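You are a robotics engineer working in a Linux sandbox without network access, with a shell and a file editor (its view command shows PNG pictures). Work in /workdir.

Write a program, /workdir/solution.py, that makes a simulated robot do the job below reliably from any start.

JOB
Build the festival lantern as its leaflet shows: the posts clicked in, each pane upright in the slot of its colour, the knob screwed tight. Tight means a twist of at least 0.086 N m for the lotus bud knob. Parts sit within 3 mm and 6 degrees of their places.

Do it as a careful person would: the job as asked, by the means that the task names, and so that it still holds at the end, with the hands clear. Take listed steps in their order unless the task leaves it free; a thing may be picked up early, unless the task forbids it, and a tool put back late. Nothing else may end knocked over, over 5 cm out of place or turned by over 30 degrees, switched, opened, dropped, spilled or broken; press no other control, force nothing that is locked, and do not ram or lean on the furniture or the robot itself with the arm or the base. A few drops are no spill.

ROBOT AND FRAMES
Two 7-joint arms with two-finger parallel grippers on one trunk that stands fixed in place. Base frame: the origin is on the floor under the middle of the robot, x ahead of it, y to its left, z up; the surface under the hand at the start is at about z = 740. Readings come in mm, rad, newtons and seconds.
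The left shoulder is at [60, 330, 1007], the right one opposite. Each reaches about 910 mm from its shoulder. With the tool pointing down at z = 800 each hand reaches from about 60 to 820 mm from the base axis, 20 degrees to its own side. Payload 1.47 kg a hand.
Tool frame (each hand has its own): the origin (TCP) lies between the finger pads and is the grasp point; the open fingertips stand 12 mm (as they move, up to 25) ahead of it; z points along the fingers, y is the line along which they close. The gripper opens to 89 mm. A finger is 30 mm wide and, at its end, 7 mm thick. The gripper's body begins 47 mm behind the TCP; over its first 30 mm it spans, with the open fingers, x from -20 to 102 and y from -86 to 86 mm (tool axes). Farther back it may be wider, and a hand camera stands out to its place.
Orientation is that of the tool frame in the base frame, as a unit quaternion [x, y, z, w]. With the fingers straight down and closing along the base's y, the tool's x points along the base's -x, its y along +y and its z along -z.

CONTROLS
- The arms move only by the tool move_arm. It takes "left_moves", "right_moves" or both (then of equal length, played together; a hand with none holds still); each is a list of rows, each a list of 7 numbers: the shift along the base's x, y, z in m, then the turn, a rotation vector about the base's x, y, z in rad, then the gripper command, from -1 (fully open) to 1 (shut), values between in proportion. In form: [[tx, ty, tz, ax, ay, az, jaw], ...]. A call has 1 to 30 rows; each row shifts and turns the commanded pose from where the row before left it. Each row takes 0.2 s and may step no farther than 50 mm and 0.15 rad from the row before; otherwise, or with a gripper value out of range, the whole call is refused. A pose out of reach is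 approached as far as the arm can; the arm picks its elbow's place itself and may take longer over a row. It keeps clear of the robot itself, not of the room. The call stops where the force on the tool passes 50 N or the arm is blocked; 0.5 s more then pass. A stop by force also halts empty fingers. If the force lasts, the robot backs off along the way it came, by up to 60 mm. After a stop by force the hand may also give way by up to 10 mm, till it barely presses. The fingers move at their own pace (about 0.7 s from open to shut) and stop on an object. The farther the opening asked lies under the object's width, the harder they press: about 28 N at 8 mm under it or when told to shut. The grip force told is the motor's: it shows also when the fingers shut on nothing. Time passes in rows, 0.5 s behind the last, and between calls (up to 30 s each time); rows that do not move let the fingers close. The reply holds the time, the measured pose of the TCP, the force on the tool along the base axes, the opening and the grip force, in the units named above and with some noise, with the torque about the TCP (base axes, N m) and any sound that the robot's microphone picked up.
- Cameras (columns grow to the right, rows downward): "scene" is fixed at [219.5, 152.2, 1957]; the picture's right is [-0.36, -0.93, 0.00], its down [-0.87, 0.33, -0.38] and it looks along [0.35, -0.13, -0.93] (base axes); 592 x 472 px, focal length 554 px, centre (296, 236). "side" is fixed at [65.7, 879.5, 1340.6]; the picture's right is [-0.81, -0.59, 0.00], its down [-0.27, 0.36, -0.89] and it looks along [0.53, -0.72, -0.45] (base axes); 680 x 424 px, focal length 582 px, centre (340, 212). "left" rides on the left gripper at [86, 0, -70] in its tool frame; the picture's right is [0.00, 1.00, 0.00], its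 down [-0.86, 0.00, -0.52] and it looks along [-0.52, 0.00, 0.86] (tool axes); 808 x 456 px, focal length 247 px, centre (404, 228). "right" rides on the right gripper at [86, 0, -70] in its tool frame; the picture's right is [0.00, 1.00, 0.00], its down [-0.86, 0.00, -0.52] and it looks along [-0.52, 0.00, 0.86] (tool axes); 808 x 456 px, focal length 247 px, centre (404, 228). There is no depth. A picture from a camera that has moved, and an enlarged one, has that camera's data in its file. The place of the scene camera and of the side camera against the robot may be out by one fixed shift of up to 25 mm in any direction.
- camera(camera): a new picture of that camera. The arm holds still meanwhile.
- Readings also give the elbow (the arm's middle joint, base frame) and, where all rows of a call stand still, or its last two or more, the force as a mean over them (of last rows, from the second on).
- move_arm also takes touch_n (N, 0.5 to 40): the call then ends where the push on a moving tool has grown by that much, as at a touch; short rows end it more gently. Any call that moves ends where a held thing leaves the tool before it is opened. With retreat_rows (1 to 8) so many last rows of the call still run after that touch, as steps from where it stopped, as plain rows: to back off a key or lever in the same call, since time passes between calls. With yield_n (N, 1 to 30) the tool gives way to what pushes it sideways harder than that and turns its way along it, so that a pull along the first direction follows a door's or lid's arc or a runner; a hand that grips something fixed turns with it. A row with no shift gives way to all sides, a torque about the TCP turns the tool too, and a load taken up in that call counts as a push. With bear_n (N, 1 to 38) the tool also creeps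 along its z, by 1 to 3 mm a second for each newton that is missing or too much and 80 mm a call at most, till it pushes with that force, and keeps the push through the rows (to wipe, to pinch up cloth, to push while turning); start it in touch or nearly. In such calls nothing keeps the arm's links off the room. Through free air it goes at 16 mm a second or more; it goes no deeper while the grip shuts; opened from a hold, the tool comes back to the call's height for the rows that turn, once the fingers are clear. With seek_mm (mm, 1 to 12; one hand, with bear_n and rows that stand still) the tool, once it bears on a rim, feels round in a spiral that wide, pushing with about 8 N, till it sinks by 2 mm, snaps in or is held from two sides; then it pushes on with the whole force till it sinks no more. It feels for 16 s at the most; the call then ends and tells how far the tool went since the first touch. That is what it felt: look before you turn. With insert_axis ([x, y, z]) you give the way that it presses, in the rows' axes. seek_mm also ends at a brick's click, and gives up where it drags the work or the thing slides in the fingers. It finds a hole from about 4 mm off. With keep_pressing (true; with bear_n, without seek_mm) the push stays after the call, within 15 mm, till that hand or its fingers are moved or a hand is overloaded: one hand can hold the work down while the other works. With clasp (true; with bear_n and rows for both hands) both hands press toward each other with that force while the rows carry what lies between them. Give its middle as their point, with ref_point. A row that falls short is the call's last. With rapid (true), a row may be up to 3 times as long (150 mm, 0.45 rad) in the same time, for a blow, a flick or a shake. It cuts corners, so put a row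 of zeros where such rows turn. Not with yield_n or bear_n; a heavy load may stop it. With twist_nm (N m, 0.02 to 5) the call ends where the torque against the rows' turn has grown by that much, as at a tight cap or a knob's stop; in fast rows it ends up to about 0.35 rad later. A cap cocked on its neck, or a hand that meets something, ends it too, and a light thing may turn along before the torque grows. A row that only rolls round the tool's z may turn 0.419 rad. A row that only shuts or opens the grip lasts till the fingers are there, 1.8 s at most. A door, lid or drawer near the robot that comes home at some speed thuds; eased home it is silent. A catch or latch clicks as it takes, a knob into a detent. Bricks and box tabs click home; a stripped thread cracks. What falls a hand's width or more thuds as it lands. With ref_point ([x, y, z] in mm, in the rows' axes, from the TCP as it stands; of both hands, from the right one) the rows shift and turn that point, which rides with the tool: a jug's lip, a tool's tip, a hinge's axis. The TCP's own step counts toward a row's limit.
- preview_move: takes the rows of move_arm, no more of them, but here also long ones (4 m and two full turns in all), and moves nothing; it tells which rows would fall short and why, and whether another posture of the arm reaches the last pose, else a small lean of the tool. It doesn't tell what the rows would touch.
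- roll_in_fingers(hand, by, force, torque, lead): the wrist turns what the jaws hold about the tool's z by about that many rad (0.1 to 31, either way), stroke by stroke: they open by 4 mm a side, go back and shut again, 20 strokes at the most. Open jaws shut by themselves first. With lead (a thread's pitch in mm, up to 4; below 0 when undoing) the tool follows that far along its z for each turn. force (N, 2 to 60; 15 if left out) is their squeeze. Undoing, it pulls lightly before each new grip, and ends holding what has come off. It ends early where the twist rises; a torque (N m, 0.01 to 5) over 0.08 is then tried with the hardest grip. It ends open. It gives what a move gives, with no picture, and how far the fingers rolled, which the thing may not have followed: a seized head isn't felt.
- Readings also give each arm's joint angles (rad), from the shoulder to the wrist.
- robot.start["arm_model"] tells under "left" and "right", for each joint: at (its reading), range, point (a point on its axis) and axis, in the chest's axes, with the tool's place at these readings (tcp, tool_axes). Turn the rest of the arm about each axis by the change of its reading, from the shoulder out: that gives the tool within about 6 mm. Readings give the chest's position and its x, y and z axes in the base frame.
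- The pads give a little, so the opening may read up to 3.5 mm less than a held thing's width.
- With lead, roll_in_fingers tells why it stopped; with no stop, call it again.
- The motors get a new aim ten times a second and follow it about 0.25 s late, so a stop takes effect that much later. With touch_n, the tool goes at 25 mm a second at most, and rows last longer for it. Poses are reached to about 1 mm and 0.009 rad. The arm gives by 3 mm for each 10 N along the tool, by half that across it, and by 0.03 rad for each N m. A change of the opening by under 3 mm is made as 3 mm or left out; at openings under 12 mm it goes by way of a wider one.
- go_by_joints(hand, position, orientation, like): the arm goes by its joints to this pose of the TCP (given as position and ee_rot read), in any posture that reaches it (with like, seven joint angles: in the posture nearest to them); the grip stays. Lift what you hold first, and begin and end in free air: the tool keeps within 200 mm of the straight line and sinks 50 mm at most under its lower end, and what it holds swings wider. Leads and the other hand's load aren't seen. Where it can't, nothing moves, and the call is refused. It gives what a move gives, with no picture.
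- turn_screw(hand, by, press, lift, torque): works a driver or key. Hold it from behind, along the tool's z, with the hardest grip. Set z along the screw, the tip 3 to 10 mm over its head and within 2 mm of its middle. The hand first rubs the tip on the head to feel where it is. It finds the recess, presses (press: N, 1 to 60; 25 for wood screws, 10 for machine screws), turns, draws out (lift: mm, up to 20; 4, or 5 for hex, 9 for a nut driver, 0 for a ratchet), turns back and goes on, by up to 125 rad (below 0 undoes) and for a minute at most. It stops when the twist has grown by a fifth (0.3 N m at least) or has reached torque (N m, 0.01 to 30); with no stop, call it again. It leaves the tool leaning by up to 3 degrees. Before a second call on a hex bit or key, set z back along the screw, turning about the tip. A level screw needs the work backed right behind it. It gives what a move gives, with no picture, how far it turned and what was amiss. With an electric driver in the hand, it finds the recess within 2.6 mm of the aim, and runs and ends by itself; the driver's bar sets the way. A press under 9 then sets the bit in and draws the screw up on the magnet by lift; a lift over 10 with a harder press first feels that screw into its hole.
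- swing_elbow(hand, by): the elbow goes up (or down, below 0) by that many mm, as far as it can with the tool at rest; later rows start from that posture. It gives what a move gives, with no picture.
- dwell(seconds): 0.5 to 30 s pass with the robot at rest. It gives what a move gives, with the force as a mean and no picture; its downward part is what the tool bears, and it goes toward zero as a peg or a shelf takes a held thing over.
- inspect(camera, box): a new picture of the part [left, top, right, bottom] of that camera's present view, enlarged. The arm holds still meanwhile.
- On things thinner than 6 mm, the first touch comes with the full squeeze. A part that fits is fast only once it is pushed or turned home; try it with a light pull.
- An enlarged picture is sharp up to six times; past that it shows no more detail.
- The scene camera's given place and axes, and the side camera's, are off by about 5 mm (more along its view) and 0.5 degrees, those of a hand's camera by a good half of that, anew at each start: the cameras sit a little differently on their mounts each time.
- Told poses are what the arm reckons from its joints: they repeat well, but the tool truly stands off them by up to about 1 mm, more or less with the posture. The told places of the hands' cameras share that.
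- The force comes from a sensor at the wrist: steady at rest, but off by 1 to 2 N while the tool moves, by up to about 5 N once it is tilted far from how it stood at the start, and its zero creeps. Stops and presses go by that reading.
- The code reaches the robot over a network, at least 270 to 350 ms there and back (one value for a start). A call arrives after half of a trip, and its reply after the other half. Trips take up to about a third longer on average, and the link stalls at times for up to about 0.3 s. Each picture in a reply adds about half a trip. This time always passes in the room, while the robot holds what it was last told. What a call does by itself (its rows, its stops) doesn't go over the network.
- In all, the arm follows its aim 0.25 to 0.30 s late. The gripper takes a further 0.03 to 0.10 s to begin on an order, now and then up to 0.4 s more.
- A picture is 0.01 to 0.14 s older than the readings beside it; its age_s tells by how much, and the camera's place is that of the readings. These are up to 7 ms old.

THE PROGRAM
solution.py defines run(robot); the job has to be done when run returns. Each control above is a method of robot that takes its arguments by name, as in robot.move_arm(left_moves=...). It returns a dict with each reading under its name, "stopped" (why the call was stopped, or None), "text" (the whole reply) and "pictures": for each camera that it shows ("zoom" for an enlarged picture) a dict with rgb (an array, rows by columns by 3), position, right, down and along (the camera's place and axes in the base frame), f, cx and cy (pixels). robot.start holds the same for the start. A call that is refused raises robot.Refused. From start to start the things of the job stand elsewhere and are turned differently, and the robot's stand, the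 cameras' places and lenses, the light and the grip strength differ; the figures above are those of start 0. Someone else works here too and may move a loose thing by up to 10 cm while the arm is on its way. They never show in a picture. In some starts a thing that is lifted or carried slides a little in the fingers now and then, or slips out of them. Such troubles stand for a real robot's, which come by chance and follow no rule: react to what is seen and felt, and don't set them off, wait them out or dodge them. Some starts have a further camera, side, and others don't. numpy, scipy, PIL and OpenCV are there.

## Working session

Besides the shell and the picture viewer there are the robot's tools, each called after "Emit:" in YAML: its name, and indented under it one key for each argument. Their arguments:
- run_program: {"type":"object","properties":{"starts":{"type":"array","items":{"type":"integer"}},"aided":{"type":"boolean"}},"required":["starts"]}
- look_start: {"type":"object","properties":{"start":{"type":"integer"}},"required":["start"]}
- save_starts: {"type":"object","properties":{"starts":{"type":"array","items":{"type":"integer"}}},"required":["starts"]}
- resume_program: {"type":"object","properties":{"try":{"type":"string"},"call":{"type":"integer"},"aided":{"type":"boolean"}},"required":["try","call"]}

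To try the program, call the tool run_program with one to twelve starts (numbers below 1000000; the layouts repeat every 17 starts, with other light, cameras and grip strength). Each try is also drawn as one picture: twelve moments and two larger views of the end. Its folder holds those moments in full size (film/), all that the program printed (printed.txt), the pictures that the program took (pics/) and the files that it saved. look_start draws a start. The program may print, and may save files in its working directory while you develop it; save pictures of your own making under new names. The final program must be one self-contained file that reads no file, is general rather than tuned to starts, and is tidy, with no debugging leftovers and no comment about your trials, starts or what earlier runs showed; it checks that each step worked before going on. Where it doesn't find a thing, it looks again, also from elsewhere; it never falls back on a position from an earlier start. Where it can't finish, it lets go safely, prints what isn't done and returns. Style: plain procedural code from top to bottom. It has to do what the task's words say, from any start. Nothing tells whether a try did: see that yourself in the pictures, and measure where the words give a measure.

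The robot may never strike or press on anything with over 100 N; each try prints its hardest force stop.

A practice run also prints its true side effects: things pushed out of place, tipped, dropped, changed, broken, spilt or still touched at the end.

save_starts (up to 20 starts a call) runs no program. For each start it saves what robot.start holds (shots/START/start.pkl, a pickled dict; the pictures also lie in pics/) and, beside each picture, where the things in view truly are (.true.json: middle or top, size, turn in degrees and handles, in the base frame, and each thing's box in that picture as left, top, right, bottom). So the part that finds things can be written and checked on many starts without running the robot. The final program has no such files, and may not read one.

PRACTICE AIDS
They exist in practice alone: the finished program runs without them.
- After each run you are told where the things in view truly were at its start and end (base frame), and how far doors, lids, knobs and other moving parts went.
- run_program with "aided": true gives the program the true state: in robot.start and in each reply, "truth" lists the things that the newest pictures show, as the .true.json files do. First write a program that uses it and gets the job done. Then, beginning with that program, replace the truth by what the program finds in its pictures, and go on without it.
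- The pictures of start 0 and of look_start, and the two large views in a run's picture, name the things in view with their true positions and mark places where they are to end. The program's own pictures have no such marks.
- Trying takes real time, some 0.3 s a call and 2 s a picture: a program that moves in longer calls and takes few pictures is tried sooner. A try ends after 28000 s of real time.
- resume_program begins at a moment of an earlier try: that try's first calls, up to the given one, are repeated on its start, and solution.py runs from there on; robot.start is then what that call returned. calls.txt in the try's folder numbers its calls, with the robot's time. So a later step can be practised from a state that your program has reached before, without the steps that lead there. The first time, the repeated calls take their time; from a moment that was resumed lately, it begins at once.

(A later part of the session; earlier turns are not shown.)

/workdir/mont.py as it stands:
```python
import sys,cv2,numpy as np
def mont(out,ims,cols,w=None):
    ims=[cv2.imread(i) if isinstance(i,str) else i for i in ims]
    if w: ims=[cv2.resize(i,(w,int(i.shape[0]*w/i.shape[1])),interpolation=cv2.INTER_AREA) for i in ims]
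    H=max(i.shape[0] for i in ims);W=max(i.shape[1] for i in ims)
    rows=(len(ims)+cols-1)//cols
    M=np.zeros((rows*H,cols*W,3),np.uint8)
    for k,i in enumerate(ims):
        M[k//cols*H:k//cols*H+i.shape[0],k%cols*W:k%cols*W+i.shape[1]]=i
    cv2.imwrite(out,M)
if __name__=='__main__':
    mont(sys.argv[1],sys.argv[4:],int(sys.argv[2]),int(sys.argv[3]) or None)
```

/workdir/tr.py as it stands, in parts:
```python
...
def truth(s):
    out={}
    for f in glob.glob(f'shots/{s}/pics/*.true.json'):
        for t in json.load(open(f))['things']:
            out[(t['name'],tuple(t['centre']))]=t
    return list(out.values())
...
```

```bash
cd /workdir && cat dev/log.py && cat mk.sh build.sh lg.sh && cat dev/off.py dev/ed.py && ls runs && du -sh runs && df -h /workdir | tail -1 && ls runs/012*/ | head -30
```

```text
# ======== dev tail: logging, overlays, checkpoints
import pickle, zlib, base64, time as _time, traceback, os
np.set_printoptions(suppress=True, precision=1, linewidth=200)
_L = {'f': None, 'd': 0, 'n': 0, 'pic': 0, 'truth': {}, 'brings': 0, 'skip': 0}
CHECKPOINT = globals().get('CHECKPOINT')
def log(*a):
    _L['f'].write(' ' * _L['d'] + ' '.join(str(x) for x in a) + '\n'); _L['f'].flush()
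def _nm(x):
    if isinstance(x, dict):
        if 'name' in x: return x['name']
        if 'camera' in x: return 'view:' + x['camera']
        if 'tilt' in x: return f"grip{x['tilt']}/{x['width']}"
        if 'host' in x: return f"@{x['host']}"
        return '{}'
    if isinstance(x, tuple) and len(x) == 2 and isinstance(x[1], np.ndarray) and x[1].shape == (3, 3): return str(x[0])
    if isinstance(x, (list, tuple)): return '[' + ' '.join(_nm(y) for y in x[:6]) + ']'
    if isinstance(x, float): return f'{x:.2f}'
    if callable(x): return x.__name__
    return str(x)[:40]
class Logged:
    def __init__(s, r): s.r = r; s.start = r.start; s.Refused = r.Refused
    def __getattr__(s, name):
        def call(**k):
            try: rep = getattr(s.r, name)(**k)
            except s.r.Refused as e:
                log('REFUSED', name, e); raise
            _L['n'] += 1
            for t in rep.get('truth') or []: _L['truth'][t['name'] + (str(np.round(np.array(t['centre'][:2]) / 25)) if 'post' in t['name'] else '')] = t
            if name in ('camera', 'inspect'): return rep
            h = k.get('hand') or ('left' if 'left_moves' in k else 'right')
            opt = {a: b for a, b in k.items() if not a.endswith('_moves') and a not in ('hand', 'like', 'position', 'orientation')}
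            extra = [l for l in rep['text'].split('\n') if not l.startswith(('left_', 'right_', 'time', 'chest', 'truth', 'left joints', 'right joints'))]
            log(f"#{_L['n']} t{rep['time']:.0f} {name if name != 'move_arm' else ''} {h[0]}{len(k.get(h + '_moves', []))}", opt or '', np.array(rep[h + '_position']), 'F', np.array(rep[h + '_contact_force']), 'w', rep[h + '_width'], rep[h + '_grasp_force'], rep['stopped'] or '', ' | '.join(extra)[:330])
            return rep
        return call
def _trace(name):
    f = globals()[name]
    def g(*a, **k):
        log('>', name, *[_nm(x) for x in a]); _L['d'] += 1; t0 = _time.process_time()
        try: r = f(*a, **k)
        finally: _L['d'] -= 1
        dt = _time.process_time() - t0
        log('<', name, _nm(r), f'({dt:.0f}s)' if dt > 2 else ''); return r
    g.__name__ = name; globals()[name] = g
def _overlay(view, things):
    im = np.clip(view['rgb'][:, :, ::-1], 0, 255).astype(np.uint8).copy()
    P, n = edges_in_sight(view, things, 500)
    for q in project(view, P): cv2.circle(im, tuple((q * 8).round().astype(int).tolist()), 6, (255, 255, 0), -1, cv2.LINE_AA, 3)
    return im
def _pose(t):
    p, a = t['pose']; return f"{t['name']} {p} yaw {heading(a[:, 0]) / DEG:.1f} z {a[:2, 2] / DEG}"
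_fit = fit
_photo = photo
def photo(*a):
    v = _photo(*a)
    if v: v['call'] = _L['n']
    return v
def _snap(views, extra):
    st = {k: v for k, v in STATE.items() if k not in ('robot', 'first views', 'truth')}
    th = {n: {k: v for k, v in t.items() if k != 'shape'} for n, t in THINGS.items()}
    vs = [{k: x for k, x in v.items() if k not in ('rgb', 'maps')} for v in views]
    with open('snaps.bin', 'ab') as f: pickle.dump((_L['pic'] + 1, zlib.compress(pickle.dumps((st, th, vs, extra)))), f)
def fit(views, free, *a, **k):
    if _L.get('mute'): return _fit(views, free, *a, **k)
    _snap(views, ([(t['name'], p, w) for t, p, w in free], a))
    before = [t['pose'] for t, _, _ in free]; r = _fit(views, free, *a, **k); ids = []
    for v in views:
        _L['pic'] += 1; ids.append(_L['pic'])
        if v['camera'] in HANDS or _L.get('all'):
            im = _overlay(v, [m for t, _, _ in free for m in family(t)]); cv2.putText(im, f"{_L['pic']} {v['camera']} #{_L['n']}", (5, 20), 0, .7, (0, 255, 255), 2)
            cv2.imwrite(f"f{_L['pic']:04d}.jpg", im, [1, 88])
    for (t, _, _), b in list(zip(free, before))[:2]:
        e = evidence([t], views)
        log('fit', ids, views[0]['camera'], _pose(t), 'moved', t['pose'][0] - b[0], f'{norm(turn_of(t["pose"][1] @ b[1].T)) / DEG:.1f}deg ev {e[0]:.2f} {e[1]:.2f} {e[2]}')
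    return r
_sight = sight_base
def sight_base(c):
    _L['mute'] = 1; r = _sight(c); _L['mute'] = 0
    for v, seen, w in r: log('sight', c, _pose({'name': 'base', 'pose': compose(v['told'], seen)}))
    return r
_solve = solve_mounts
def solve_mounts(s):
    r = _solve(s); log('solved', _pose(THINGS['base']))
    for v, seen, w in s: log('  resid', v['camera'], _pose({'name': '', 'pose': compose(compose(v['told'], STATE['mounts'][v['camera']]), seen)}))
    return r
def _save(tag):
    st = {k: v for k, v in STATE.items() if k not in ('robot', 'first views', 'truth')}
    st['first views'] = {c: dict(v, rgb=np.zeros(v['rgb'].shape, np.uint8), maps={}) for c, v in STATE['first views'].items()}
    th = {n: {k: v for k, v in t.items() if k != 'shape'} for n, t in THINGS.items()}
    open(f"ck{_L['n']}.bin", 'wb').write(zlib.compress(pickle.dumps((st, th, _L['n'], _L['brings'])), 9)); log('CHECKPOINT', _L['n'], tag)
def _step(name):
    f = globals()[name]
    def g(*a, **k):
        if _L['d']: return f(*a, **k)
        if _L['brings'] < _L['skip']:
            _L['brings'] += 1; return True
        _save(name + ' ' + ' '.join(_nm(x) for x in a[:1])); _L['brings'] += 1
        if _L['brings'] > globals().get('STOP_AFTER', 99): raise SystemExit
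        t0 = STATE['time']; n0 = _L['n']; r = f(*a, **k)
        print(name if name != 'bring' else '', *[_nm(x) for x in a[:1]], 'ok' if r else 'FAILED', f"#{n0}-{_L['n']} {STATE['time'] - t0:.0f}s", end='; '); return r
    globals()[name] = g
for _n in 'survey find_lost calibrate read_colours bring slide_base stand_knob plan_move plan_slide take grasp look_at find_again find travel put look_at_joint watch insert enter straighten put_back lower press screw release sits_right let_go'.split() + globals().get('MORE', []):
    if _n in globals(): _trace(_n)
for _n in ('survey', 'bring', 'slide_base', 'stand_knob', 'straighten'): _step(_n)
_run = run; _stock = take_stock
def take_stock(robot):
    if not CHECKPOINT: return _stock(robot)
    st, th, n, b = pickle.loads(zlib.decompress(base64.b64decode(CHECKPOINT)))
    draw_shapes(); STATE.update(st); STATE['robot'] = robot; _L['n'] = n; _L['skip'] = b
    for name, t in th.items(): THINGS[name] = dict(t, shape=SHAPES[t['kind']])
    globals()['go_by_joints'] = lambda *a, _g=go_by_joints: _L['brings'] < b or _g(*a)
def run(robot):
    _L['f'] = open('log.txt', 'w'); t0 = _time.process_time()
    try: _run(Logged(robot))
    except SystemExit: pass
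    except Exception: print(traceback.format_exc()[-900:]); log(traceback.format_exc())
    for t in THINGS.values(): log('END', _pose(t), t['host'], t['lost'], t['colour'])
    for c, m in STATE['mounts'].items(): log('mount', c, m[0], turn_of(m[1]) / DEG)
    print(f"cpu {_time.process_time() - t0:.0f}s calls {_L['n']} time {STATE['time']:.0f}")
#!/bin/bash
# mk.sh [RUN CALL] : dev build with logging; with RUN CALL embeds that checkpoint. env STOP=n stops before the n+1th step
cd /workdir; : > /tmp/ck.py
if [ -n "$1" ]; then echo "CHECKPOINT='$(base64 -w0 $(ls -d runs/$1*)/ck$2.bin)'" > /tmp/ck.py; fi
[ -n "$STOP" ] && echo "STOP_AFTER=$STOP" >> /tmp/ck.py
./build.sh /tmp/ck.py dev/log.py $EXTRA
#!/bin/bash
# build.sh [dev file...]: solution.py = src + dev tails
cd /workdir; cat src/*.py "$@" > solution.py; python3 -m py_compile solution.py
#!/bin/bash
# lg.sh RUN FROM TO : compact log between call numbers
awk -v a=$2 -v b=$3 'match($0,/#[0-9]+ t/){n=substr($0,RSTART+1,RLENGTH-3)+0} n>b{exit} n>=a' /workdir/runs/$1*/log.txt | grep -v "travel\|fit \[[0-9]*\] scene\|^ *[<>] find_lost\|^ *> \(find_again\|let_go\|plan_move\|take\|look_at\)\|^ *< \(find_again\|let_go\) True" | sed 's/stopped in row \([0-9]*\)[^:]*: \(.\{30\}\).*/STOP\1 \2/; s/{.touch_n.: \([0-9]*\)}/T\1/; s/^ *//; s/  */ /g; s/\[ /[/g' | cut -c1-${W:-125}
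# offline helpers
import glob,pickle,sys,time,json,os
sys.path.insert(0,'/workdir'); os.chdir('/workdir')
exec(''.join(open(f).read() for f in sorted(glob.glob('/workdir/src/*.py'))))
from mont import mont
from tr import truth
np.set_printoptions(suppress=True,precision=2,linewidth=170)
draw_shapes()
def init(d):
    STATE.clear(); THINGS.clear(); STATE.update({k:v for k,v in d.items() if k!='pictures'})
    read_arm_model(d)
    STATE['gains']={}; STATE['mounts']={c:ORIGIN for c in d['pictures']}
    STATE['first views']={c:make_view(c,p) for c,p in d['pictures'].items()}
def overlay(view,things,k=1):
    im=np.clip(view['rgb'][:,:,::-1],0,255).astype(np.uint8).copy()
    if k!=1: im=cv2.resize(im,None,fx=k,fy=k,interpolation=cv2.INTER_CUBIC)
    if not things: return im
    P,n=edges_in_sight(view,things,3000)
    for q in (project(view,P)+.5)*k-.5: cv2.circle(im,tuple((q*8).round().astype(int).tolist()),5,(255,255,0),-1,cv2.LINE_AA,3)
    return im
class Still:
    """a robot that stands parked; zooms are cut from saved tiles"""
    def __init__(s,d):
        s.start=d; s.d=d
        for t in d['tiles']: t['rgb']=cv2.imdecode(t['rgb'],1)
    def camera(s,camera): return {'pictures':{camera:s.d['pictures'][camera]}}
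    def inspect(s,camera,box):
        p=dict(s.d['pictures'][camera]); H,W=p['rgb'].shape[:2]; k=min(W/(box[2]-box[0]),H/(box[3]-box[1]))
        z=dict(p,f=p['f']*k,cx=(p['cx']-box[0])*k,cy=(p['cy']-box[1])*k); size=(round((box[2]-box[0])*k),round((box[3]-box[1])*k)); out=np.zeros((size[1],size[0],3),np.uint8)
        for t in [p]+(s.d['tiles'] if camera=='scene' else []):
            a=z['f']/t['f']; M=np.array([[a,0,z['cx']-.5-a*(t['cx']-.5)],[0,a,z['cy']-.5-a*(t['cy']-.5)]])
            cv2.warpAffine(t['rgb'],M,size,out,cv2.INTER_LINEAR,cv2.BORDER_TRANSPARENT)
        z['rgb']=out; return {'pictures':{'zoom':z}}
import zlib
def snap(run,fid):
    """state just before fit number fid of a run -> views, free, args"""
    d=glob.glob(f'/workdir/runs/{run}*')[0]; f=open(d+'/snaps.bin','rb')
    while True:
        k,b=pickle.load(f)
        if k>fid: break
        last=b
        if k==fid: break
    st,th,vs,(free,a)=pickle.loads(zlib.decompress(last)); STATE.clear(); STATE.update(st); THINGS.clear()
    for n,t in th.items(): THINGS[n]=dict(t,shape=SHAPES[t['kind']])
    for v in vs:
        js=[(abs(int(os.path.basename(j).split('_')[0])-v['call']*1.03),j) for j in glob.glob(d+'/pics/*.json') if (lambda c:abs(c['f']-v['f'])<.06 and norm(vec(*c['position'])-v['told'][0])<.11 and abs(c['cx']-.5-v['centre'][0])<.11)(json.load(open(j)))]
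        p=min(js)[1][:-4]+'png'; v['rgb']=cv2.imread(p)[:,:,::-1].astype(np.float32)*STATE['gains'].get(v['camera'],1); v['maps']={}
    return vs,[(THINGS[n],p,w) for n,p,w in free],a
def sub(f,a,b,n=1):
    f='/workdir/src/'+[x for x in __import__('os').listdir('/workdir/src') if x.startswith(f)][0] if '/' not in f else f
    s=open(f).read(); assert a in s,(f,a); assert n!=1 or s.count(a)==1,('many',f,a); open(f,'w').write(s.replace(a,b))
def func(f,name,text):
    """replace a top-level def"""
    import re
    f='/workdir/src/'+[x for x in __import__('os').listdir('/workdir/src') if x.startswith(f)][0]
    s=open(f).read(); m=re.search(r'^def '+name+r'\(.*?(?=^\S(?<![)\]}])|\Z)',s[:],re.S|re.M)
    i=s.index('\ndef '+name+'(')+1; j=re.compile(r'\n\n\n(?=\S|\Z)').search(s,i).end()
    open(f,'w').write(s[:i]+(text.strip('\n')+'\n\n\n' if text.strip() else '')+s[j:])
002_start1
003_start1
004_start1
005_start1
006_start0
006_start1
006_start2
006_start3
006_start4
006_start5
006_start6
006_start7
006_start8
007_start6
008_start6
009_start6
010_start6
011_start6
012_start6
857M	runs
/dev/vda        252G  2.4G   79G   3% /
calls.txt
ck1022.bin
ck1058.bin
ck107.bin
ck1073.bin
ck1111.bin
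ck122.bin
ck162.bin
ck199.bin
ck2.bin
ck239.bin
ck277.bin
ck320.bin
ck360.bin
ck398.bin
ck42.bin
ck43.bin
ck434.bin
ck449.bin
ck486.bin
ck73.bin
ck958.bin
ck983.bin
f0041.jpg
f0042.jpg
f0043.jpg
f0044.jpg
f0045.jpg
f0046.jpg
f0047.jpg
```

```bash
cd /workdir && ls runs/012*/ | grep -v "^f0\|^f1\|^ck" ; ls runs/012*/film; cat runs/012*/printed.txt | head -20; ./lg.sh 012 1111 1165
```

```text
calls.txt
film
film.png
log.txt
pics
printed.txt
snaps.bin
solution.py
00_0s.png
01_212s.png
02_503s.png
03_1086s.png
04_1645s.png
05_2138s.png
06_2279s.png
07_2774s.png
08_2860s.png
09_3005s.png
10_3061s.png
11_3353s.png
survey ok #2-42 77s; stand_knob FAILED #42-43 0s;  lamp ok #43-73 48s;  drum ok #73-107 51s; slide_base ok #107-122 32s;  post 2 ok #122-162 61s;  post 1 ok #162-199 52s;  post 4 ok #199-239 55s;  post 3 ok #239-277 54s;  post 6 ok #277-320 64s;  post 5 ok #320-360 65s;  pane 2 ok #360-398 64s; straighten pane 2 ok #398-398 0s;  pane 4 ok #398-434 66s; straighten pane 4 ok #434-449 28s;  pane 1 ok #449-486 66s; straighten pane 1 ok #486-486 0s;  pane 6 ok #486-958 608s; straighten pane 6 ok #958-983 36s;  pane 3 ok #983-1022 69s; straighten pane 3 ok #1022-1022 0s;  pane 5 ok #1022-1058 63s; straighten pane 5 ok #1058-1073 21s; straighten pane 1 ok #1073-1073 0s; straighten pane 2 ok #1073-1073 0s; straighten pane 3 ok #1073-1073 0s; straighten pane 4 ok #1073-1073 0s; straighten pane 5 ok #1073-1073 0s; straighten pane 6 ok #1073-1073 0s;  frame ok #1073-1111 58s;  roof FAILED #1111-2398 1710s; Not done: the roof and what follows.
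cpu 263s calls 2398 time 3353
#1113 t1651 l20 [329.9 568.8 1069.8] F [0. -0.4 0.7] w 50.5 0.1 
#1114 t1654 r12 [716. -414.6 859.1] F [0.9 -0.7 -0.9] w 54.1 0.0 
#1115 t1655 r1 [717. -413.1 859.3] F [1.1 0.1 -0.9] w 54.1 0.1 
fit [421] right roof [716.8 -414. 740.9] yaw 42.0 z [-0. -0.] moved [0.5 0.1 0.9] 0.3deg ev 0.94 0.83 400
< look_at True 
#1117 t1657 r1 [717.2 -414.3 856. ] F [1. 0. -0.8] w 54.1 0.1 
#1118 t1660 r2 T5 [716.5 -413.6 795.2] F [1.2 -0.1 -1. ] w 54.1 0.0 
#1119 t1662 r1 [716.5 -413.5 795.4] F [1.2 -0.2 -0.4] w 34.6 22.3 
< grasp True 
#1120 t1664 r1 T15 [716.5 -413.1 807.2] F [1.4 -0.1 -1.4] w 34.6 22.1 
< take True 
> put roof @frame 1.05
#1121 t1670 r22 [486.9 25.4 1011.2] F [1.2 0. -1.3] w 34.6 22.0 
#1122 t1671 r1 [488.6 26.2 1012.3] F [1.5 -0.1 -1.3] w 34.6 22.3 
> watch left roof @frame
#1123 t1673 l8 [320.3 298.2 1018.9] F [0.3 -0.3 0.7] w 88.8 0.1 
< watch True 
fit [422, 423, 424] right roof [488.9 26.2 957.7] yaw 94.3 z [0. 0.1] moved [-0.1 -0.4 0.1] 0.1deg ev 0.93 0.76 1200
fit [422, 423, 424] right base [493.8 19.9 740.1] yaw -26.9 z [-0. 0.] moved [-0.9 -2.6 0.1] 0.3deg ev 0.50 0.60 256
< look_at_joint True 
> insert roof @frame 2.09 [left]
#1127 t1676 r1 [492.8 20.8 1012.1] F [1.3 0.2 -1.2] w 34.6 21.8 
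#1128 t1679 r1 T5 [493.7 19.7 981.6] F [1.5 -0.3 1.2] w 34.3 22.0 
fit [425, 426, 427] right roof [494.1 20. 927.2] yaw 92.9 z [0.1 -0.4] moved [-0.3 -0. 0. ] 0.7deg ev 0.91 0.75 1200
fit [425, 426, 427] right base [492.8 18. 740. ] yaw -26.9 z [0. 0.] moved [-1. -1.9 0. ] 0.1deg ev 0.55 0.64 256
< look_at_joint True 
> enter roof @frame 2.09 [0. 0. 0.]
#1132 t1682 r1 [493. 19.3 981. ] F [1.5 0.5 4.5] w 33.3 16.7 
< enter False 
#1133 t1683 r1 T5 [492.7 18.8 980.9] F [2.8 2. 5.4] w 33.3 16.9 
fit [428, 429, 430] right roof [493.2 18.9 926.3] yaw 91.5 z [0.4 -0. ] moved [-0. -0.1 -0.2] 1.5deg ev 0.45 0.72 1200
fit [428, 429, 430] right base [492.1 18.3 740.1] yaw -26.4 z [0. 0.] moved [-0.7 0.3 0.1] 0.5deg ev 0.66 0.65 251
fit [431, 432, 433] right roof [494.9 19.9 926.2] yaw 91.9 z [0.1 -0.3] moved [0.1 -0.1 0.6] 1.0deg ev 0.47 0.73 1200
fit [431, 432, 433] right base [492.7 18.2 740.2] yaw -26.3 z [0. 0.] moved [0.6 -0.1 0.1] 0.1deg ev 0.63 0.65 251
< look_at_joint True (2s)
> enter roof @frame 2.09 [0. 0. 0.]
#1137 t1688 r1 [492.1 18. 980.7] F [4.3 2.8 8.4] w 33.3 16.5 
< enter False 
#1138 t1689 r1 T5 [490.3 17.1 980.5] F [4. 1.6 8.6] w 33.3 16.3 
fit [434, 435, 436] right roof [492.8 17.8 926. ] yaw 92.4 z [-0.5 -0.1] moved [-0. -0.2 0.1] 1.4deg ev 0.53 0.71 1200
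fit [434, 435, 436] right base [492.2 18.7 740.1] yaw -26.2 z [-0. -0.] moved [-0.6 0.5 0.1] 0.1deg ev 0.67 0.64 251
fit [437, 438, 439] right roof [493.9 18.6 926.4] yaw 92.3 z [-1.7 -1. ] moved [-0.3 -0.3 0.3] 1.4deg ev 0.56 0.71 1200
fit [437, 438, 439] right base [492.1 18.3 740.2] yaw -26.2 z [-0. -0.] moved [-0.1 -0.4 0.1] 0.0deg ev 0.67 0.64 251
< look_at_joint True (2s)
> enter roof @frame 2.09 [0.7 -0.4 0. ]
#1142 t1694 r1 [490.7 17.2 980.3] F [3.4 1.5 11.7] w 33.3 16.7 
< enter False 
#1143 t1695 r1 T5 [490.4 17.4 980.3] F [3.4 0.3 12.1] w 33.3 16.5 
fit [440, 441, 442] right roof [492.2 17.8 926.1] yaw 92.7 z [-0.3 -0.2] moved [-0.4 -0.2 0. ] 1.4deg ev 0.64 0.71 1200
fit [440, 441, 442] right base [491.5 18.3 740.1] yaw -26.3 z [0. -0.] moved [-0.6 -0. 0.1] 0.1deg ev 0.67 0.65 251
fit [443, 444, 445] right roof [491.8 17.5 926.3] yaw 92.6 z [-1.3 -1. ] moved [0.4 0.4 1. ] 1.7deg ev 0.61 0.73 1200
fit [443, 444, 445] right base [491.9 17.6 740.2] yaw -26.4 z [-0. -0.] moved [0.5 -0.7 0. ] 0.1deg ev 0.65 0.65 250
< look_at_joint True (2s)
> enter roof @frame 2.09 [0.4 0.7 0. ]
#1147 t1700 r1 [490.9 18.5 980.4] F [1.6 -3.1 15.9] w 33.3 16.2 
< enter False 
#1148 t1701 r1 T5 [491.4 18.7 980.3] F [-0.2 -3.6 17.6] w 33.3 16.7 
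fit [446, 447, 448] right roof [491.5 18. 926.4] yaw 92.7 z [0.9 0.4] moved [0.1 0.4 0.1] 1.4deg ev 0.73 0.71 1200
fit [446, 447, 448] right base [491.5 18.1 740.1] yaw -26.3 z [-0. -0.] moved [-0.4 0.5 0.1] 0.1deg ev 0.67 0.64 251
< look_at_joint True 
> enter roof @frame 2.09 [-0.7 0.4 -0. ]
#1152 t1704 r1 [491. 18.8 980.2] F [1.5 -3. 20.5] w 33.3 16.3 
< enter False 
#1153 t1705 r1 T5 [490.7 18.8 980.2] F [2.7 -1.2 22.3] w 33.3 16.3 
fit [449, 450, 451] right roof [492.1 19. 926.6] yaw 92.9 z [-0.1 -0.1] moved [0.1 0.2 0.3] 0.7deg ev 0.77 0.73 1200
fit [449, 450, 451] right base [491.7 18.3 739.9] yaw -26.4 z [0. -0.] moved [0.1 0.2 -0.1] 0.0deg ev 0.67 0.64 251
< look_at_joint True 
> enter roof @frame 2.09 [-0.4 -0.7 -0. ]
#1157 t1708 r1 [490.6 18.9 980.2] F [2.7 -0.8 24.7] w 33.3 16.0 
#1158 t1709 r1 [490.5 18.9 980.1] F [2.5 -0.4 27.7] w 33.3 16.3 
< enter False 
#1159 t1710 r1 T5 [490.4 18.7 980.1] F [2.5 0.4 28.7] w 33.3 16.8 
fit [452, 453, 454] right roof [491.3 18.9 926.8] yaw 92.7 z [-0.1 -0.6] moved [-0.7 -0.4 0.3] 1.0deg ev 0.88 0.75 1200
fit [452, 453, 454] right base [491.1 17.6 740. ] yaw -26.4 z [-0. -0.] moved [-0.5 -0.7 0. ] 0.1deg ev 0.69 0.66 251
< look_at_joint True 
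> enter roof @frame 2.09 [1.3 0.4 0. ]
#1163 t1713 r1 [490.5 19. 980.2] F [0.7 -0.2 32.6] w 33.3 16.6 
< enter False 
#1164 t1714 r1 T5 [490.4 18.8 980.2] F [2. 0.7 35.4] w 33.3 16.3 
fit [455, 456, 457] right roof [491.5 18.7 927.2] yaw 93.5 z [-0.3 -0.3] moved [0.2 0.2 0.3] 0.4deg ev 0.91 0.74 1200
fit [455, 456, 457] right base [491.2 16.4 740. ] yaw -26.3 z [0. -0.] moved [0.1 -1.2 0. ] 0.1deg ev 0.60 0.66 251
< look_at_joint True 
> enter roof @frame 2.09 [-0.4 1.3 -0. ]
```

```bash
cd /workdir && python3 mont.py v/a.png 2 800 runs/012*/f0422.jpg runs/012*/f0423.jpg runs/012*/f0424.jpg runs/012*/f0427.jpg; ls start0/pics; ./lg.sh 012 1073 1111 | tail -45
```

```text
000_left.json
000_left.png
000_right.json
000_right.png
000_scene.json
000_scene.png
000_side.json
000_side.png
> watch right frame @base
#1085 t1617 r12 [470.2 -203.6 929.3] F [1.5 0.3 -0.5] w 88.8 0.1 
#1086 t1618 r1 [471.7 -203.3 929.2] F [1.6 0.5 -0.7] w 88.8 0.1 
< watch True 
fit [409, 410, 411] left frame [489.9 27.3 906.7] yaw -25.6 z [-0.4 0. ] moved [0.3 -0. 0.3] 0.1deg ev 0.90 0.68 1200
fit [409, 410, 411] left base [489.4 27.2 740. ] yaw -25.4 z [-0. -0.1] moved [0.2 0.1 0. ] 0.2deg ev 0.77 0.50 384
< look_at_joint True 
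> insert frame @base 0.00 [right]
#1090 t1622 l1 T5 [490. 26.8 934.5] F [-0.4 -0.4 0.3] w 31.7 24.9 
fit [412, 413, 414] left frame [490. 27.2 901.2] yaw -25.2 z [0.1 -0.5] moved [0.2 -0. -0. ] 0.1deg ev 0.90 0.71 1200
fit [412, 413, 414] left base [489.3 27.2 739.8] yaw -25.5 z [-0. -0.1] moved [-0.1 0. -0.2] 0.1deg ev 0.81 0.50 394
< look_at_joint True 
> enter frame @base 0.00 [0. 0. 0.]
#1094 t1625 l1 [488.8 26.9 932.2] F [-0.1 -0.2 0.4] w 31.7 24.2 
#1095 t1626 l1 [489.1 26.8 930.6] F [-0.2 -0.5 0.4] w 31.7 24.9 
#1096 t1627 l1 [489.1 26.8 929.1] F [0.1 -0.5 0. ] w 31.7 24.6 
#1097 t1628 l1 [489. 26.8 929. ] F [0.2 -0.5 0.2] w 31.7 24.9 
#1098 t1629 l1 [489. 26.8 929. ] F [0.2 -0.5 0.2] w 31.7 25.1 
#1099 t1630 l1 [489.6 26.8 927.9] F [0.1 -0.2 0.3] w 31.7 24.7 
#1100 t1631 l1 [489.5 26.9 928.2] F [-0.2 -0.8 0. ] w 31.7 25.1 
#1101 t1632 l1 [489.5 26.8 928.2] F [-0.4 -0.8 -0.1] w 31.7 24.9 
#1102 t1633 l1 [489.4 26.6 928. ] F [-0.2 -0.6 -0.1] w 31.7 24.9 
#1103 t1634 l1 [489.5 26.7 927.7] F [-0.2 -0.3 -0.2] w 31.7 25.0 
#1104 t1636 l1 [488.6 26.4 925. ] F [-0.3 -0.4 0.1] w 31.7 24.7 
#1105 t1637 l1 [489.6 26.3 924.4] F [-0.2 -0.4 0.2] w 31.7 24.7 
#1106 t1638 l1 [488.6 26.4 923.1] F [-0.4 -0.2 0. ] w 31.7 24.9 
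< enter True 
> lower frame @base
#1107 t1640 l6 T3 [488.7 27. 915.5] F [-0.1 0.2 0.6] w 31.7 24.5 STOP6 the force on the tool changed 
< lower True 
< insert True 
< put True (2s)
> release frame @base left
#1108 t1641 l1 [488.7 27. 915.5] F [0. -0.2 0.7] w 50.5 0.0 
#1109 t1643 l2 [490.1 25.6 979.2] F [-0.2 -0.4 0.6] w 50.5 0.0 
> sits_right frame left
fit [415, 416] left base [488.7 27.5 739.7] yaw -25.5 z [-0. -0.1] moved [-0.6 0.3 -0.1] 0.0deg ev 0.87 0.56 324
fit [415, 416] left frame [489. 27.3 882. ] yaw -25.5 z [-0.1 -0.1] moved [-0.3 0.3 0.2] 0.1deg ev 0.88 0.72 800
< sits_right True 
< release True 
< bring True (3s)
CHECKPOINT 1111 bring roof
> bring roof [@frame]
< plan_move [@frame right grip0/36 5.24 1.05] 
> grasp roof right grip0/36 5.24
```

View /workdir/v/a.png

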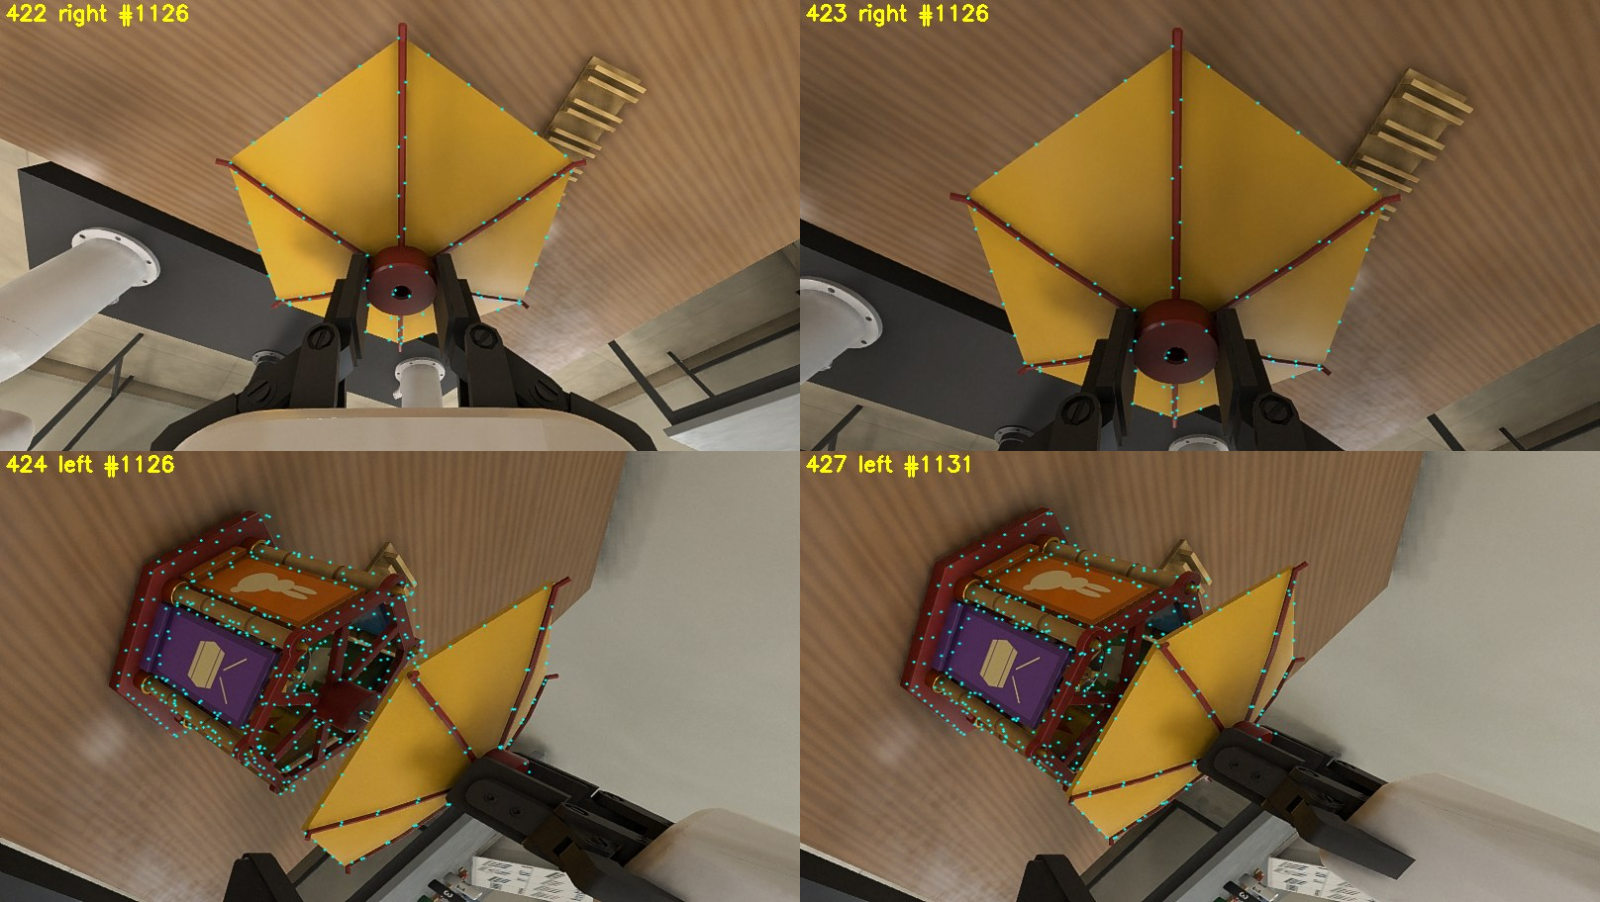

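```bash
cd /workdir && cat tr.py; python3 -c "
from tr import truth
t=truth(6)
for x in (t.values() if isinstance(t,dict) else t):
    if not any(k in x['name'] for k in ('post','pane')): print({k:v for k,v in x.items() if k!='box'})
"; grep -n "fit \[41[5-9]\|fit \[42[01]" runs/012*/log.txt | cut -c1-170
```

```text
import json,glob
def truth(s):
    out={}
    for f in glob.glob(f'shots/{s}/pics/*.true.json'):
        for t in json.load(open(f))['things']:
            out[(t['name'],tuple(t['centre']))]=t
    return list(out.values())
if __name__=='__main__':
  for s in range(17):
    T=truth(s)
    print('--',s)
    for t in sorted(T,key=lambda t:t['name']):
        if 'pane' in t['name'] and t['name'] not in('star pane','lotus pane'): continue
        if 'post' in t['name']: continue
        print('  ',t['name'],t['centre'],t['size'] if s==0 or 'knob' in t['name'] else '',t['yaw'],t['tilt'],t['foot_top_z'],{k:v for k,v in t.items() if k not in('name','centre','size','yaw','tilt','foot_top_z','box')} or '')
    print('   posts',[t['centre'][:2] for t in T if 'post' in t['name']],[t['yaw'] for t in T if 'post' in t['name']][:1])
{'name': 'lantern base', 'centre': [589.0, 57.0, 756.0], 'size': [216.0, 187.0, 32.0], 'yaw': -78.0, 'tilt': 0, 'foot_top_z': [740.0, 772.0]}
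{'name': 'lantern lamp', 'centre': [566.0, 324.0, 790.0], 'size': [30.0, 30.0, 100.0], 'yaw': 18.0, 'tilt': 0, 'foot_top_z': [740.0, 840.0]}
{'name': 'shadow drum', 'centre': [776.0, -39.0, 768.0], 'size': [54.0, 54.0, 56.0], 'yaw': 29.0, 'tilt': 0, 'foot_top_z': [740.0, 796.0]}
{'name': 'top frame', 'centre': [606.0, 500.0, 772.0], 'size': [179.0, 157.0, 64.0], 'yaw': 131.0, 'tilt': 0, 'foot_top_z': [740.0, 804.0]}
{'name': 'lantern roof', 'centre': [717.0, -413.0, 762.0], 'size': [208.0, 180.0, 44.0], 'yaw': -78.0, 'tilt': 0, 'foot_top_z': [740.0, 784.0]}
2217:   fit [415, 416] left base [488.7  27.5 739.7] yaw -25.5 z [-0.  -0.1] moved [-0.6  0.3 -0.1] 0.0deg ev 0.87 0.56 324
2218:   fit [415, 416] left frame [489.   27.3 882. ] yaw -25.5 z [-0.1 -0.1] moved [-0.3  0.3  0.2] 0.1deg ev 0.88 0.72 800
2224: fit [417] scene leaflet [865.8 305.1 740. ] yaw -0.0 z [-0.  0.] moved [-1.1  0.2 -0. ] 0.0deg ev 0.95 0.67 400
2225: fit [418] scene roof [ 717.2 -413.   740. ] yaw 42.7 z [-0.  0.] moved [-0.1  0.1  0. ] 1.3deg ev 0.84 0.87 400
2226: fit [419] scene rack [ 615.2 -156.8  740. ] yaw -75.0 z [0. 0.] moved [ 1.4 -1.9 -0. ] 0.7deg ev 0.79 0.58 400
2227: fit [420] scene knob [771.6  75.4 752. ] yaw -144.3 z [-46.4 -33.4] moved [ 0.3  0.4 -0. ] 1.5deg ev 0.88 0.80 121
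2243:     fit [421] right roof [ 716.8 -414.   740.9] yaw 42.0 z [-0. -0.] moved [0.5 0.1 0.9] 0.3deg ev 0.94 0.83 400
```

View /workdir/runs/012_start6/film.png

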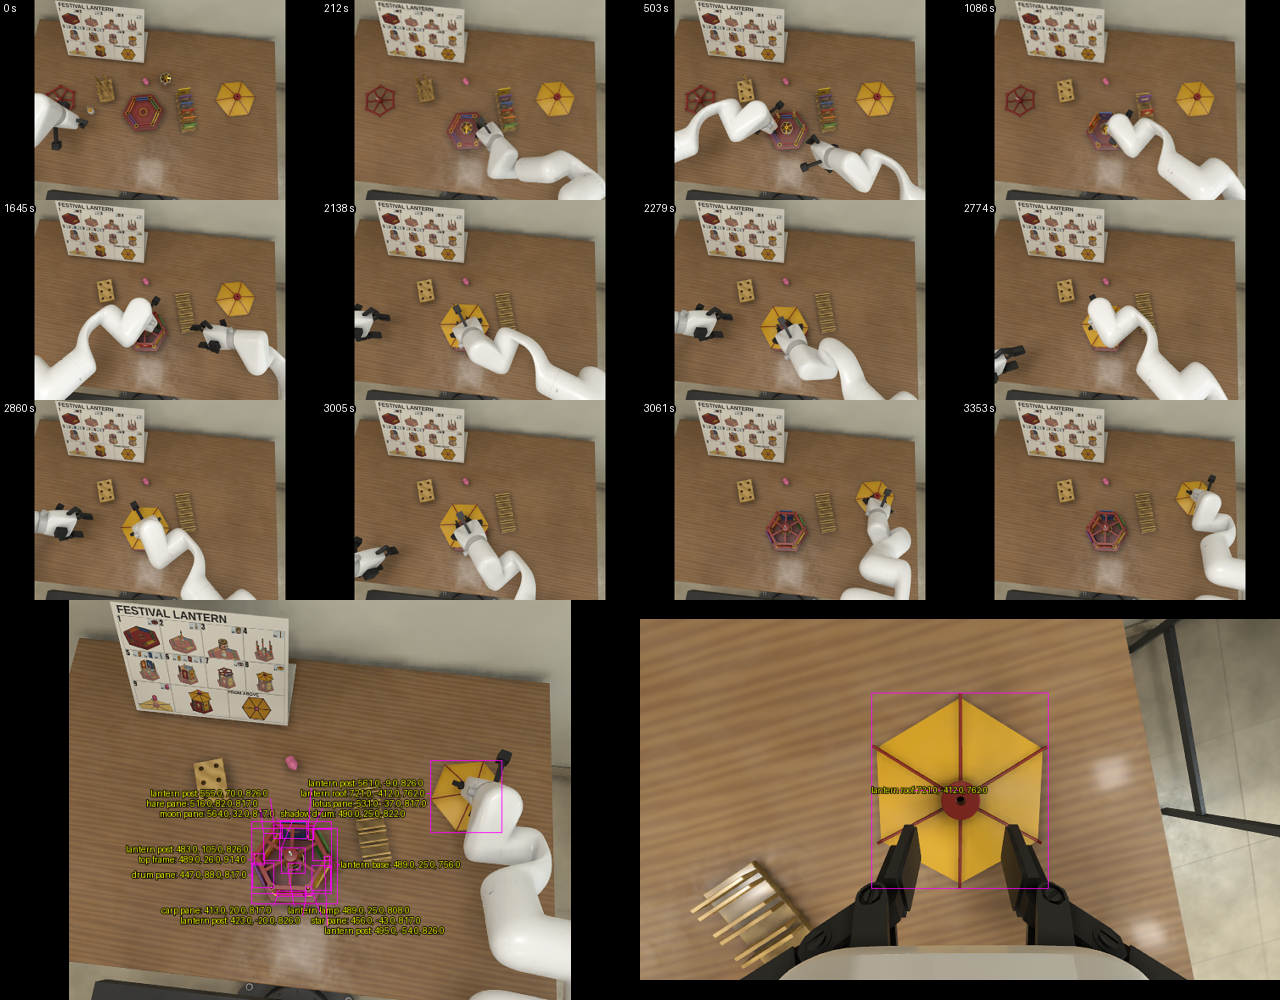

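```bash
cd /workdir && for r in "392 398" "428 449" "480 486" ; do W=150 ./lg.sh 012 $r | grep -v "^[<>] \(put\|insert\|enter\|lower\|bring\|release\|sits\|grasp\)"; echo; done
```

```text
#392 t623 r1 [522.4 89.7 879.9] F [-0.1 0.7 -0.3] w 5.0 26.3 
#393 t626 r6 T3 [522.4 89.8 871.3] F [-0.1 0.2 0.2] w 5.0 26.4 STOP6 the force on the tool changed 
#394 t627 r1 [522.4 89.8 871.2] F [-0.2 0.5 -0.2] w 11.9 0.2 
#395 t628 r1 [522.4 89.8 871.3] F [-0.2 0.7 -0.5] w 16.8 0.1 
#396 t629 r2 [521.9 89.2 936.1] F [0.4 0.5 -1.1] w 16.8 0.0 
fit [190, 191] right base [497.9 25.2 739.6] yaw -20.2 z [0.1 -0.2] moved [0.1 0.4 -0.1] 0.1deg ev 0.92 0.65 746
fit [190, 191] right pane 2 [521.7 88.4 757.8] yaw 158.9 z [-0.2 -0.3] moved [-0.1 -1.4 -0.1] 1.1deg ev 0.95 0.42 327
CHECKPOINT 398 straighten pane 2
> straighten pane 2
< straighten True 
CHECKPOINT 398 bring pane 4
< plan_move [@base right grip0/5 3.14 0.00] 

#428 t689 r1 [567. 36.5 880.6] F [0.1 0.7 -0.6] w 5.0 26.5 
#429 t691 r6 T3 [566.8 36.6 871.9] F [0.4 0.4 0. ] w 5.0 26.6 STOP6 the force on the tool changed 
#430 t692 r1 [566.8 36.6 871.8] F [-0.1 1. -0.5] w 11.9 0.0 
#431 t694 r1 [566.8 36.7 871.8] F [0.1 0.8 -0.3] w 16.8 0.1 
#432 t695 r2 [566.3 36.3 936.4] F [0. 0.5 -0.4] w 16.8 0.1 
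fit [204, 205] right base [497.1 25.1 739.7] yaw -20.1 z [0.1 -0. ] moved [-0.2 0.3 0.1] 0.1deg ev 0.92 0.73 664
fit [204, 205] right pane 4 [565.5 36. 757.3] yaw -80.6 z [6.5 1.3] moved [-0. -0.5 -0.2] 0.4deg ev 0.66 0.61 399
CHECKPOINT 434 straighten pane 4
> straighten pane 4
#435 t702 r22 [329.4 -569.9 1069. ] F [-0.1 0.6 -0.3] w 16.8 0.1 
#436 t707 l17 [588.9 36.9 935.4] F [0.1 0. 0.5] w 16.8 0.1 
#437 t708 l1 [585.6 40. 935. ] F [0.5 -0.2 0.2] w 16.8 0.0 
fit [206] left base [496.9 25.8 739.9] yaw -20.2 z [0. 0.] moved [-0.2 -0.3 -0.1] 0.0deg ev 0.93 0.64 367
fit [207] left pane 4 [564.2 37.7 758.1] yaw -79.8 z [6.8 1.4] moved [-1.1 1. 0.2] 0.6deg ev 0.93 0.62 236
< look_at True 
#439 t710 l1 [585.5 41.7 931.5] F [0.1 -0.4 0.3] w 16.8 0.0 
#440 t714 l2 T5 [578. 40.3 870.2] F [0.1 0.3 0.4] w 16.8 0.0 
#441 t715 l1 T5 [578. 40. 870.5] F [0.5 -0.3 0.2] w 16.8 0.0 
#442 t716 l1 [578.1 40.2 870.3] F [0.7 -0.1 0.2] w 5.3 26.5 
#443 t718 l2 T8 [565. 38.1 872. ] F [0.8 -0.5 0. ] w 5.0 26.0 
#444 t719 l1 T8 [564.6 37.2 871.4] F [1.4 -1. 0.9] w 5.0 26.1 
#445 t720 l1 [564.7 37.5 871.1] F [0.5 -0.3 0.1] w 11.9 0.0 
#446 t721 l1 [564.7 37.4 871.2] F [0.5 -0.2 0. ] w 16.8 0.0 
#447 t722 l2 [564.7 37.8 936. ] F [0.4 -0.2 -0.3] w 16.8 0.0 
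fit [208, 209] left base [496.9 25.7 739.8] yaw -20.2 z [0. -0.] moved [-0. -0.1 -0.1] 0.0deg ev 0.96 0.68 717
fit [208, 209] left pane 4 [564.9 38.3 757.9] yaw -80.1 z [-0.1 0.1] moved [-0.2 0.7 0. ] 0.2deg ev 0.96 0.47 234
< straighten True 
CHECKPOINT 449 bring pane 1
< plan_move [@base right grip0/5 3.14 0.00] 

#480 t783 r1 [541.1 -27.7 880.1] F [-0.5 0.8 -0.3] w 5.0 26.0 
#481 t785 r6 T3 [541.2 -27.9 871. ] F [0.1 0.8 -0.1] w 5.0 26.7 STOP6 the force on the tool changed 
#482 t786 r1 [541.1 -27.9 871. ] F [-0.3 0.6 0. ] w 11.9 0.1 
#483 t788 r1 [541.3 -29. 871.2] F [-0.2 0.7 -0.3] w 16.8 0.1 
#484 t789 r2 [541.7 -27.6 936.7] F [0.1 0.5 -0.4] w 16.8 0.0 
fit [223, 224] right base [497.6 25.3 740. ] yaw -20.2 z [0.1 -0.1] moved [0.1 0.1 -0.1] 0.1deg ev 0.92 0.69 713
fit [223, 224] right pane 1 [543.4 -29.3 757.7] yaw -140.1 z [-0.9 0.7] moved [1.6 -1.2 -0.2] 0.8deg ev 1.00 0.58 374
CHECKPOINT 486 straighten pane 1
> straighten pane 1
< straighten True 
CHECKPOINT 486 bring pane 6
< plan_move [@base right grip0/5 3.14 0.00] 
```

```bash
cd /workdir && W=140 ./lg.sh 012 487 545 | grep -v "^[<>] \(look_at_joint\|watch\)"
```

```text
#488 t799 l30 [337.6 533.8 1075.2] F [-0.1 -0.3 0.3] w 88.8 0.1 
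#489 t801 l4 [328.7 570.2 1071.4] F [0.3 -0.1 0. ] w 88.8 0.1 
#490 t802 l1 [329.6 570.1 1070.4] F [0.1 -0.3 -0.3] w 88.8 0.1 
#491 t805 r11 [701. -136. 923.3] F [0.1 0.5 -0.4] w 16.8 0.0 
fit [231] right rack [615.8 -157. 740.1] yaw -75.5 z [-0. -0.] moved [0.2 -0.4 0.1] 0.0deg ev 0.96 0.42 368
fit [232] right pane 6 [700.1 -135.1 746. ] yaw -75.7 z [0.3 0.2] moved [-0.7 0.8 -0.1] 0.4deg ev 1.00 0.81 241
< look_at True 
#493 t807 r1 [701. -135.2 920.6] F [-0.1 0.8 -0.1] w 16.8 0.0 
#494 t810 r2 T5 [699.7 -134. 859.5] F [0.1 0.4 -0.6] w 16.8 0.2 
#495 t812 r1 T5 [700.9 -135.5 859.7] F [-0.1 0.6 -0.3] w 16.8 0.1 
#496 t813 r1 [701.1 -135.5 859.8] F [0.5 0.8 0.3] w 5.0 26.3 
< grasp True 
#497 t815 r1 T15 [700.3 -134.9 888. ] F [0. 0.5 -0.3] w 5.0 26.8 
< take True 
> put pane 6 @base 0.00
#498 t822 r28 [471.5 -39.3 1019.2] F [0.3 0.8 -0.2] w 5.0 26.2 
#499 t823 r1 [473.1 -39.8 1019.5] F [0.1 0.6 -0.1] w 5.0 26.6 
#500 t831 l30 [218.3 -12.3 961.9] F [-0.3 -0.7 -0.2] w 88.8 0.1 
#501 t832 l10 [207.1 -71.6 950.5] F [0.1 -0.8 0. ] w 88.8 0.1 left hand out of reach, approached as far as the arm can: row 4 (row 4: the ar
#502 t833 l4 [207.2 -71.4 950.6] F [0. -0.7 -0.1] w 88.8 0.1 left hand out of reach, approached as far as the arm can: row 1 (row 1: the arm
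#503 t834 l4 [207.2 -71.4 950.6] F [0. -0.8 0.1] w 88.8 0.1 left hand out of reach, approached as far as the arm can: row 1 (row 1: the arm 
#504 t836 l4 [207.2 -71.4 950.6] F [0.2 -0.8 -0.2] w 88.8 0.1 left hand out of reach, approached as far as the arm can: row 1 (row 1: the ar
#505 t839 l12 [209.1 277.2 991.1] F [0.1 -0.6 0.4] w 88.8 0.1 
#506 t843 l11 [156.6 -60.4 930.6] F [-0.1 -0.7 0. ] w 88.8 0.1 
#507 t845 l1 [153.6 -63.1 930.6] F [0. -0.5 0.3] w 88.8 0.0 
fit [233, 234, 235] right pane 6 [473.6 -41.1 906. ] yaw 160.0 z [0.3 0.2] moved [0.1 -0.7 0.5] 0.7deg ev 0.95 0.73 478
fit [233, 234, 235] right base [498. 25.4 739.9] yaw -20.3 z [0.1 -0.1] moved [0.4 0. -0.1] 0.2deg ev 0.93 0.61 1111
> insert pane 6 @base 3.14 [left]
#511 t853 r4 T5 [472.9 -38.6 891.5] F [-0.1 0.8 -0.4] w 5.0 26.5 
fit [236, 237, 238] right pane 6 [475.9 -40.2 778.2] yaw 161.1 z [-0.5 0. ] moved [2. -1.1 0. ] 1.2deg ev 0.82 0.73 303
fit [236, 237, 238] right base [497.9 25.2 740. ] yaw -20.4 z [0. -0.1] moved [-0. -0.1 0. ] 0.1deg ev 0.89 0.69 817
> enter pane 6 @base 3.14 [0. 0. 0.]
#515 t856 r1 [472.9 -38.6 889.6] F [0.1 0.5 -0.6] w 5.0 26.1 
#516 t857 r1 [471.8 -38.9 887.7] F [0. 0.4 -0.7] w 5.0 26.4 
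#517 t858 r1 [472.1 -38.8 886.3] F [0.4 0.2 -0.9] w 5.0 26.8 
#518 t859 r1 [472.7 -38.4 886.3] F [0.2 0.6 -0.5] w 5.0 26.0 
#519 t860 r1 [472.5 -38.6 886.1] F [-0.1 0.6 -0.6] w 5.0 26.3 
#520 t862 r1 [472.1 -38.1 885.7] F [0.3 0.6 -0.2] w 5.0 25.8 
#521 t863 r1 [472.2 -37.8 885.1] F [0.6 0.4 -0.1] w 5.0 26.1 
#522 t864 r1 [472.8 -38.2 884.2] F [2.2 0.2 1.2] w 5.0 26.7 
#523 t865 r1 [473.1 -38.6 883.8] F [2.9 -0.4 3.3] w 5.0 26.6 
< enter False 
#524 t866 r1 T5 [470.4 -38.3 889.6] F [0.1 0.6 -0.6] w 5.0 26.2 
fit [239, 240, 241] right pane 6 [472. -40.4 776.4] yaw 159.0 z [0.4 0.1] moved [0.1 -0.7 0.2] 1.0deg ev 0.83 0.72 247
fit [239, 240, 241] right base [497.6 25. 740. ] yaw -20.4 z [0.1 -0.1] moved [-0.3 -0.2 -0. ] 0.1deg ev 0.89 0.73 776
> enter pane 6 @base 3.14 [0. 0. 0.]
#528 t869 r1 [470.4 -37.8 888.3] F [0.2 0.7 -0.5] w 5.0 25.8 
#529 t870 r1 [470.5 -37.5 886.2] F [0.4 1. -0.6] w 5.0 26.3 
#530 t871 r1 [470.9 -38.9 886.5] F [0.2 0.5 -0.4] w 5.0 26.4 
#531 t872 r1 [471.6 -37.6 885.3] F [-0.1 0.7 -0.2] w 5.0 26.2 
#532 t874 r1 [470.8 -38.2 885.4] F [-0.1 0.8 -0.1] w 5.0 26.3 
#533 t875 r1 [471.3 -38.5 885.6] F [0.6 0.6 -0.4] w 5.0 26.4 
#534 t876 r1 [471.1 -38.4 885.4] F [0.1 0.8 -0.4] w 5.0 26.3 
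#535 t877 r1 [471.7 -38.2 884.8] F [1.5 0.4 0.8] w 5.0 26.2 
#536 t878 r1 [471.2 -38.3 884.7] F [1.9 0.8 2. ] w 5.0 26.5 
< enter False 
#537 t879 r1 T5 [469.9 -37.7 890.2] F [0.3 0.6 -0.4] w 5.0 26.8 
fit [242, 243, 244] right pane 6 [472.8 -40.1 777.4] yaw 159.1 z [0. 0.2] moved [1.3 -0.3 0.4] 0.5deg ev 0.83 0.71 252
fit [242, 243, 244] right base [497.5 25. 740. ] yaw -20.5 z [0.1 -0. ] moved [-0.1 -0. -0. ] 0.1deg ev 0.86 0.70 807
> enter pane 6 @base 3.14 [0.7 -0.3 -0. ]
#541 t882 r1 [471.4 -38. 888.5] F [0.1 0.6 -0.3] w 5.0 26.6 
#542 t883 r1 [471.6 -38.2 886.4] F [0.4 1. -0.6] w 5.0 25.9 
#543 t884 r1 [471.9 -38.4 886.7] F [0. 0.8 -0.7] w 5.0 26.5 
#544 t885 r1 [470.7 -38.2 885.6] F [-0.3 1.2 0.8] w 5.0 26.8 
#545 t886 r1 [470.8 -38.4 885.6] F [0. 1.2 1.2] w 5.0 26.6 
```

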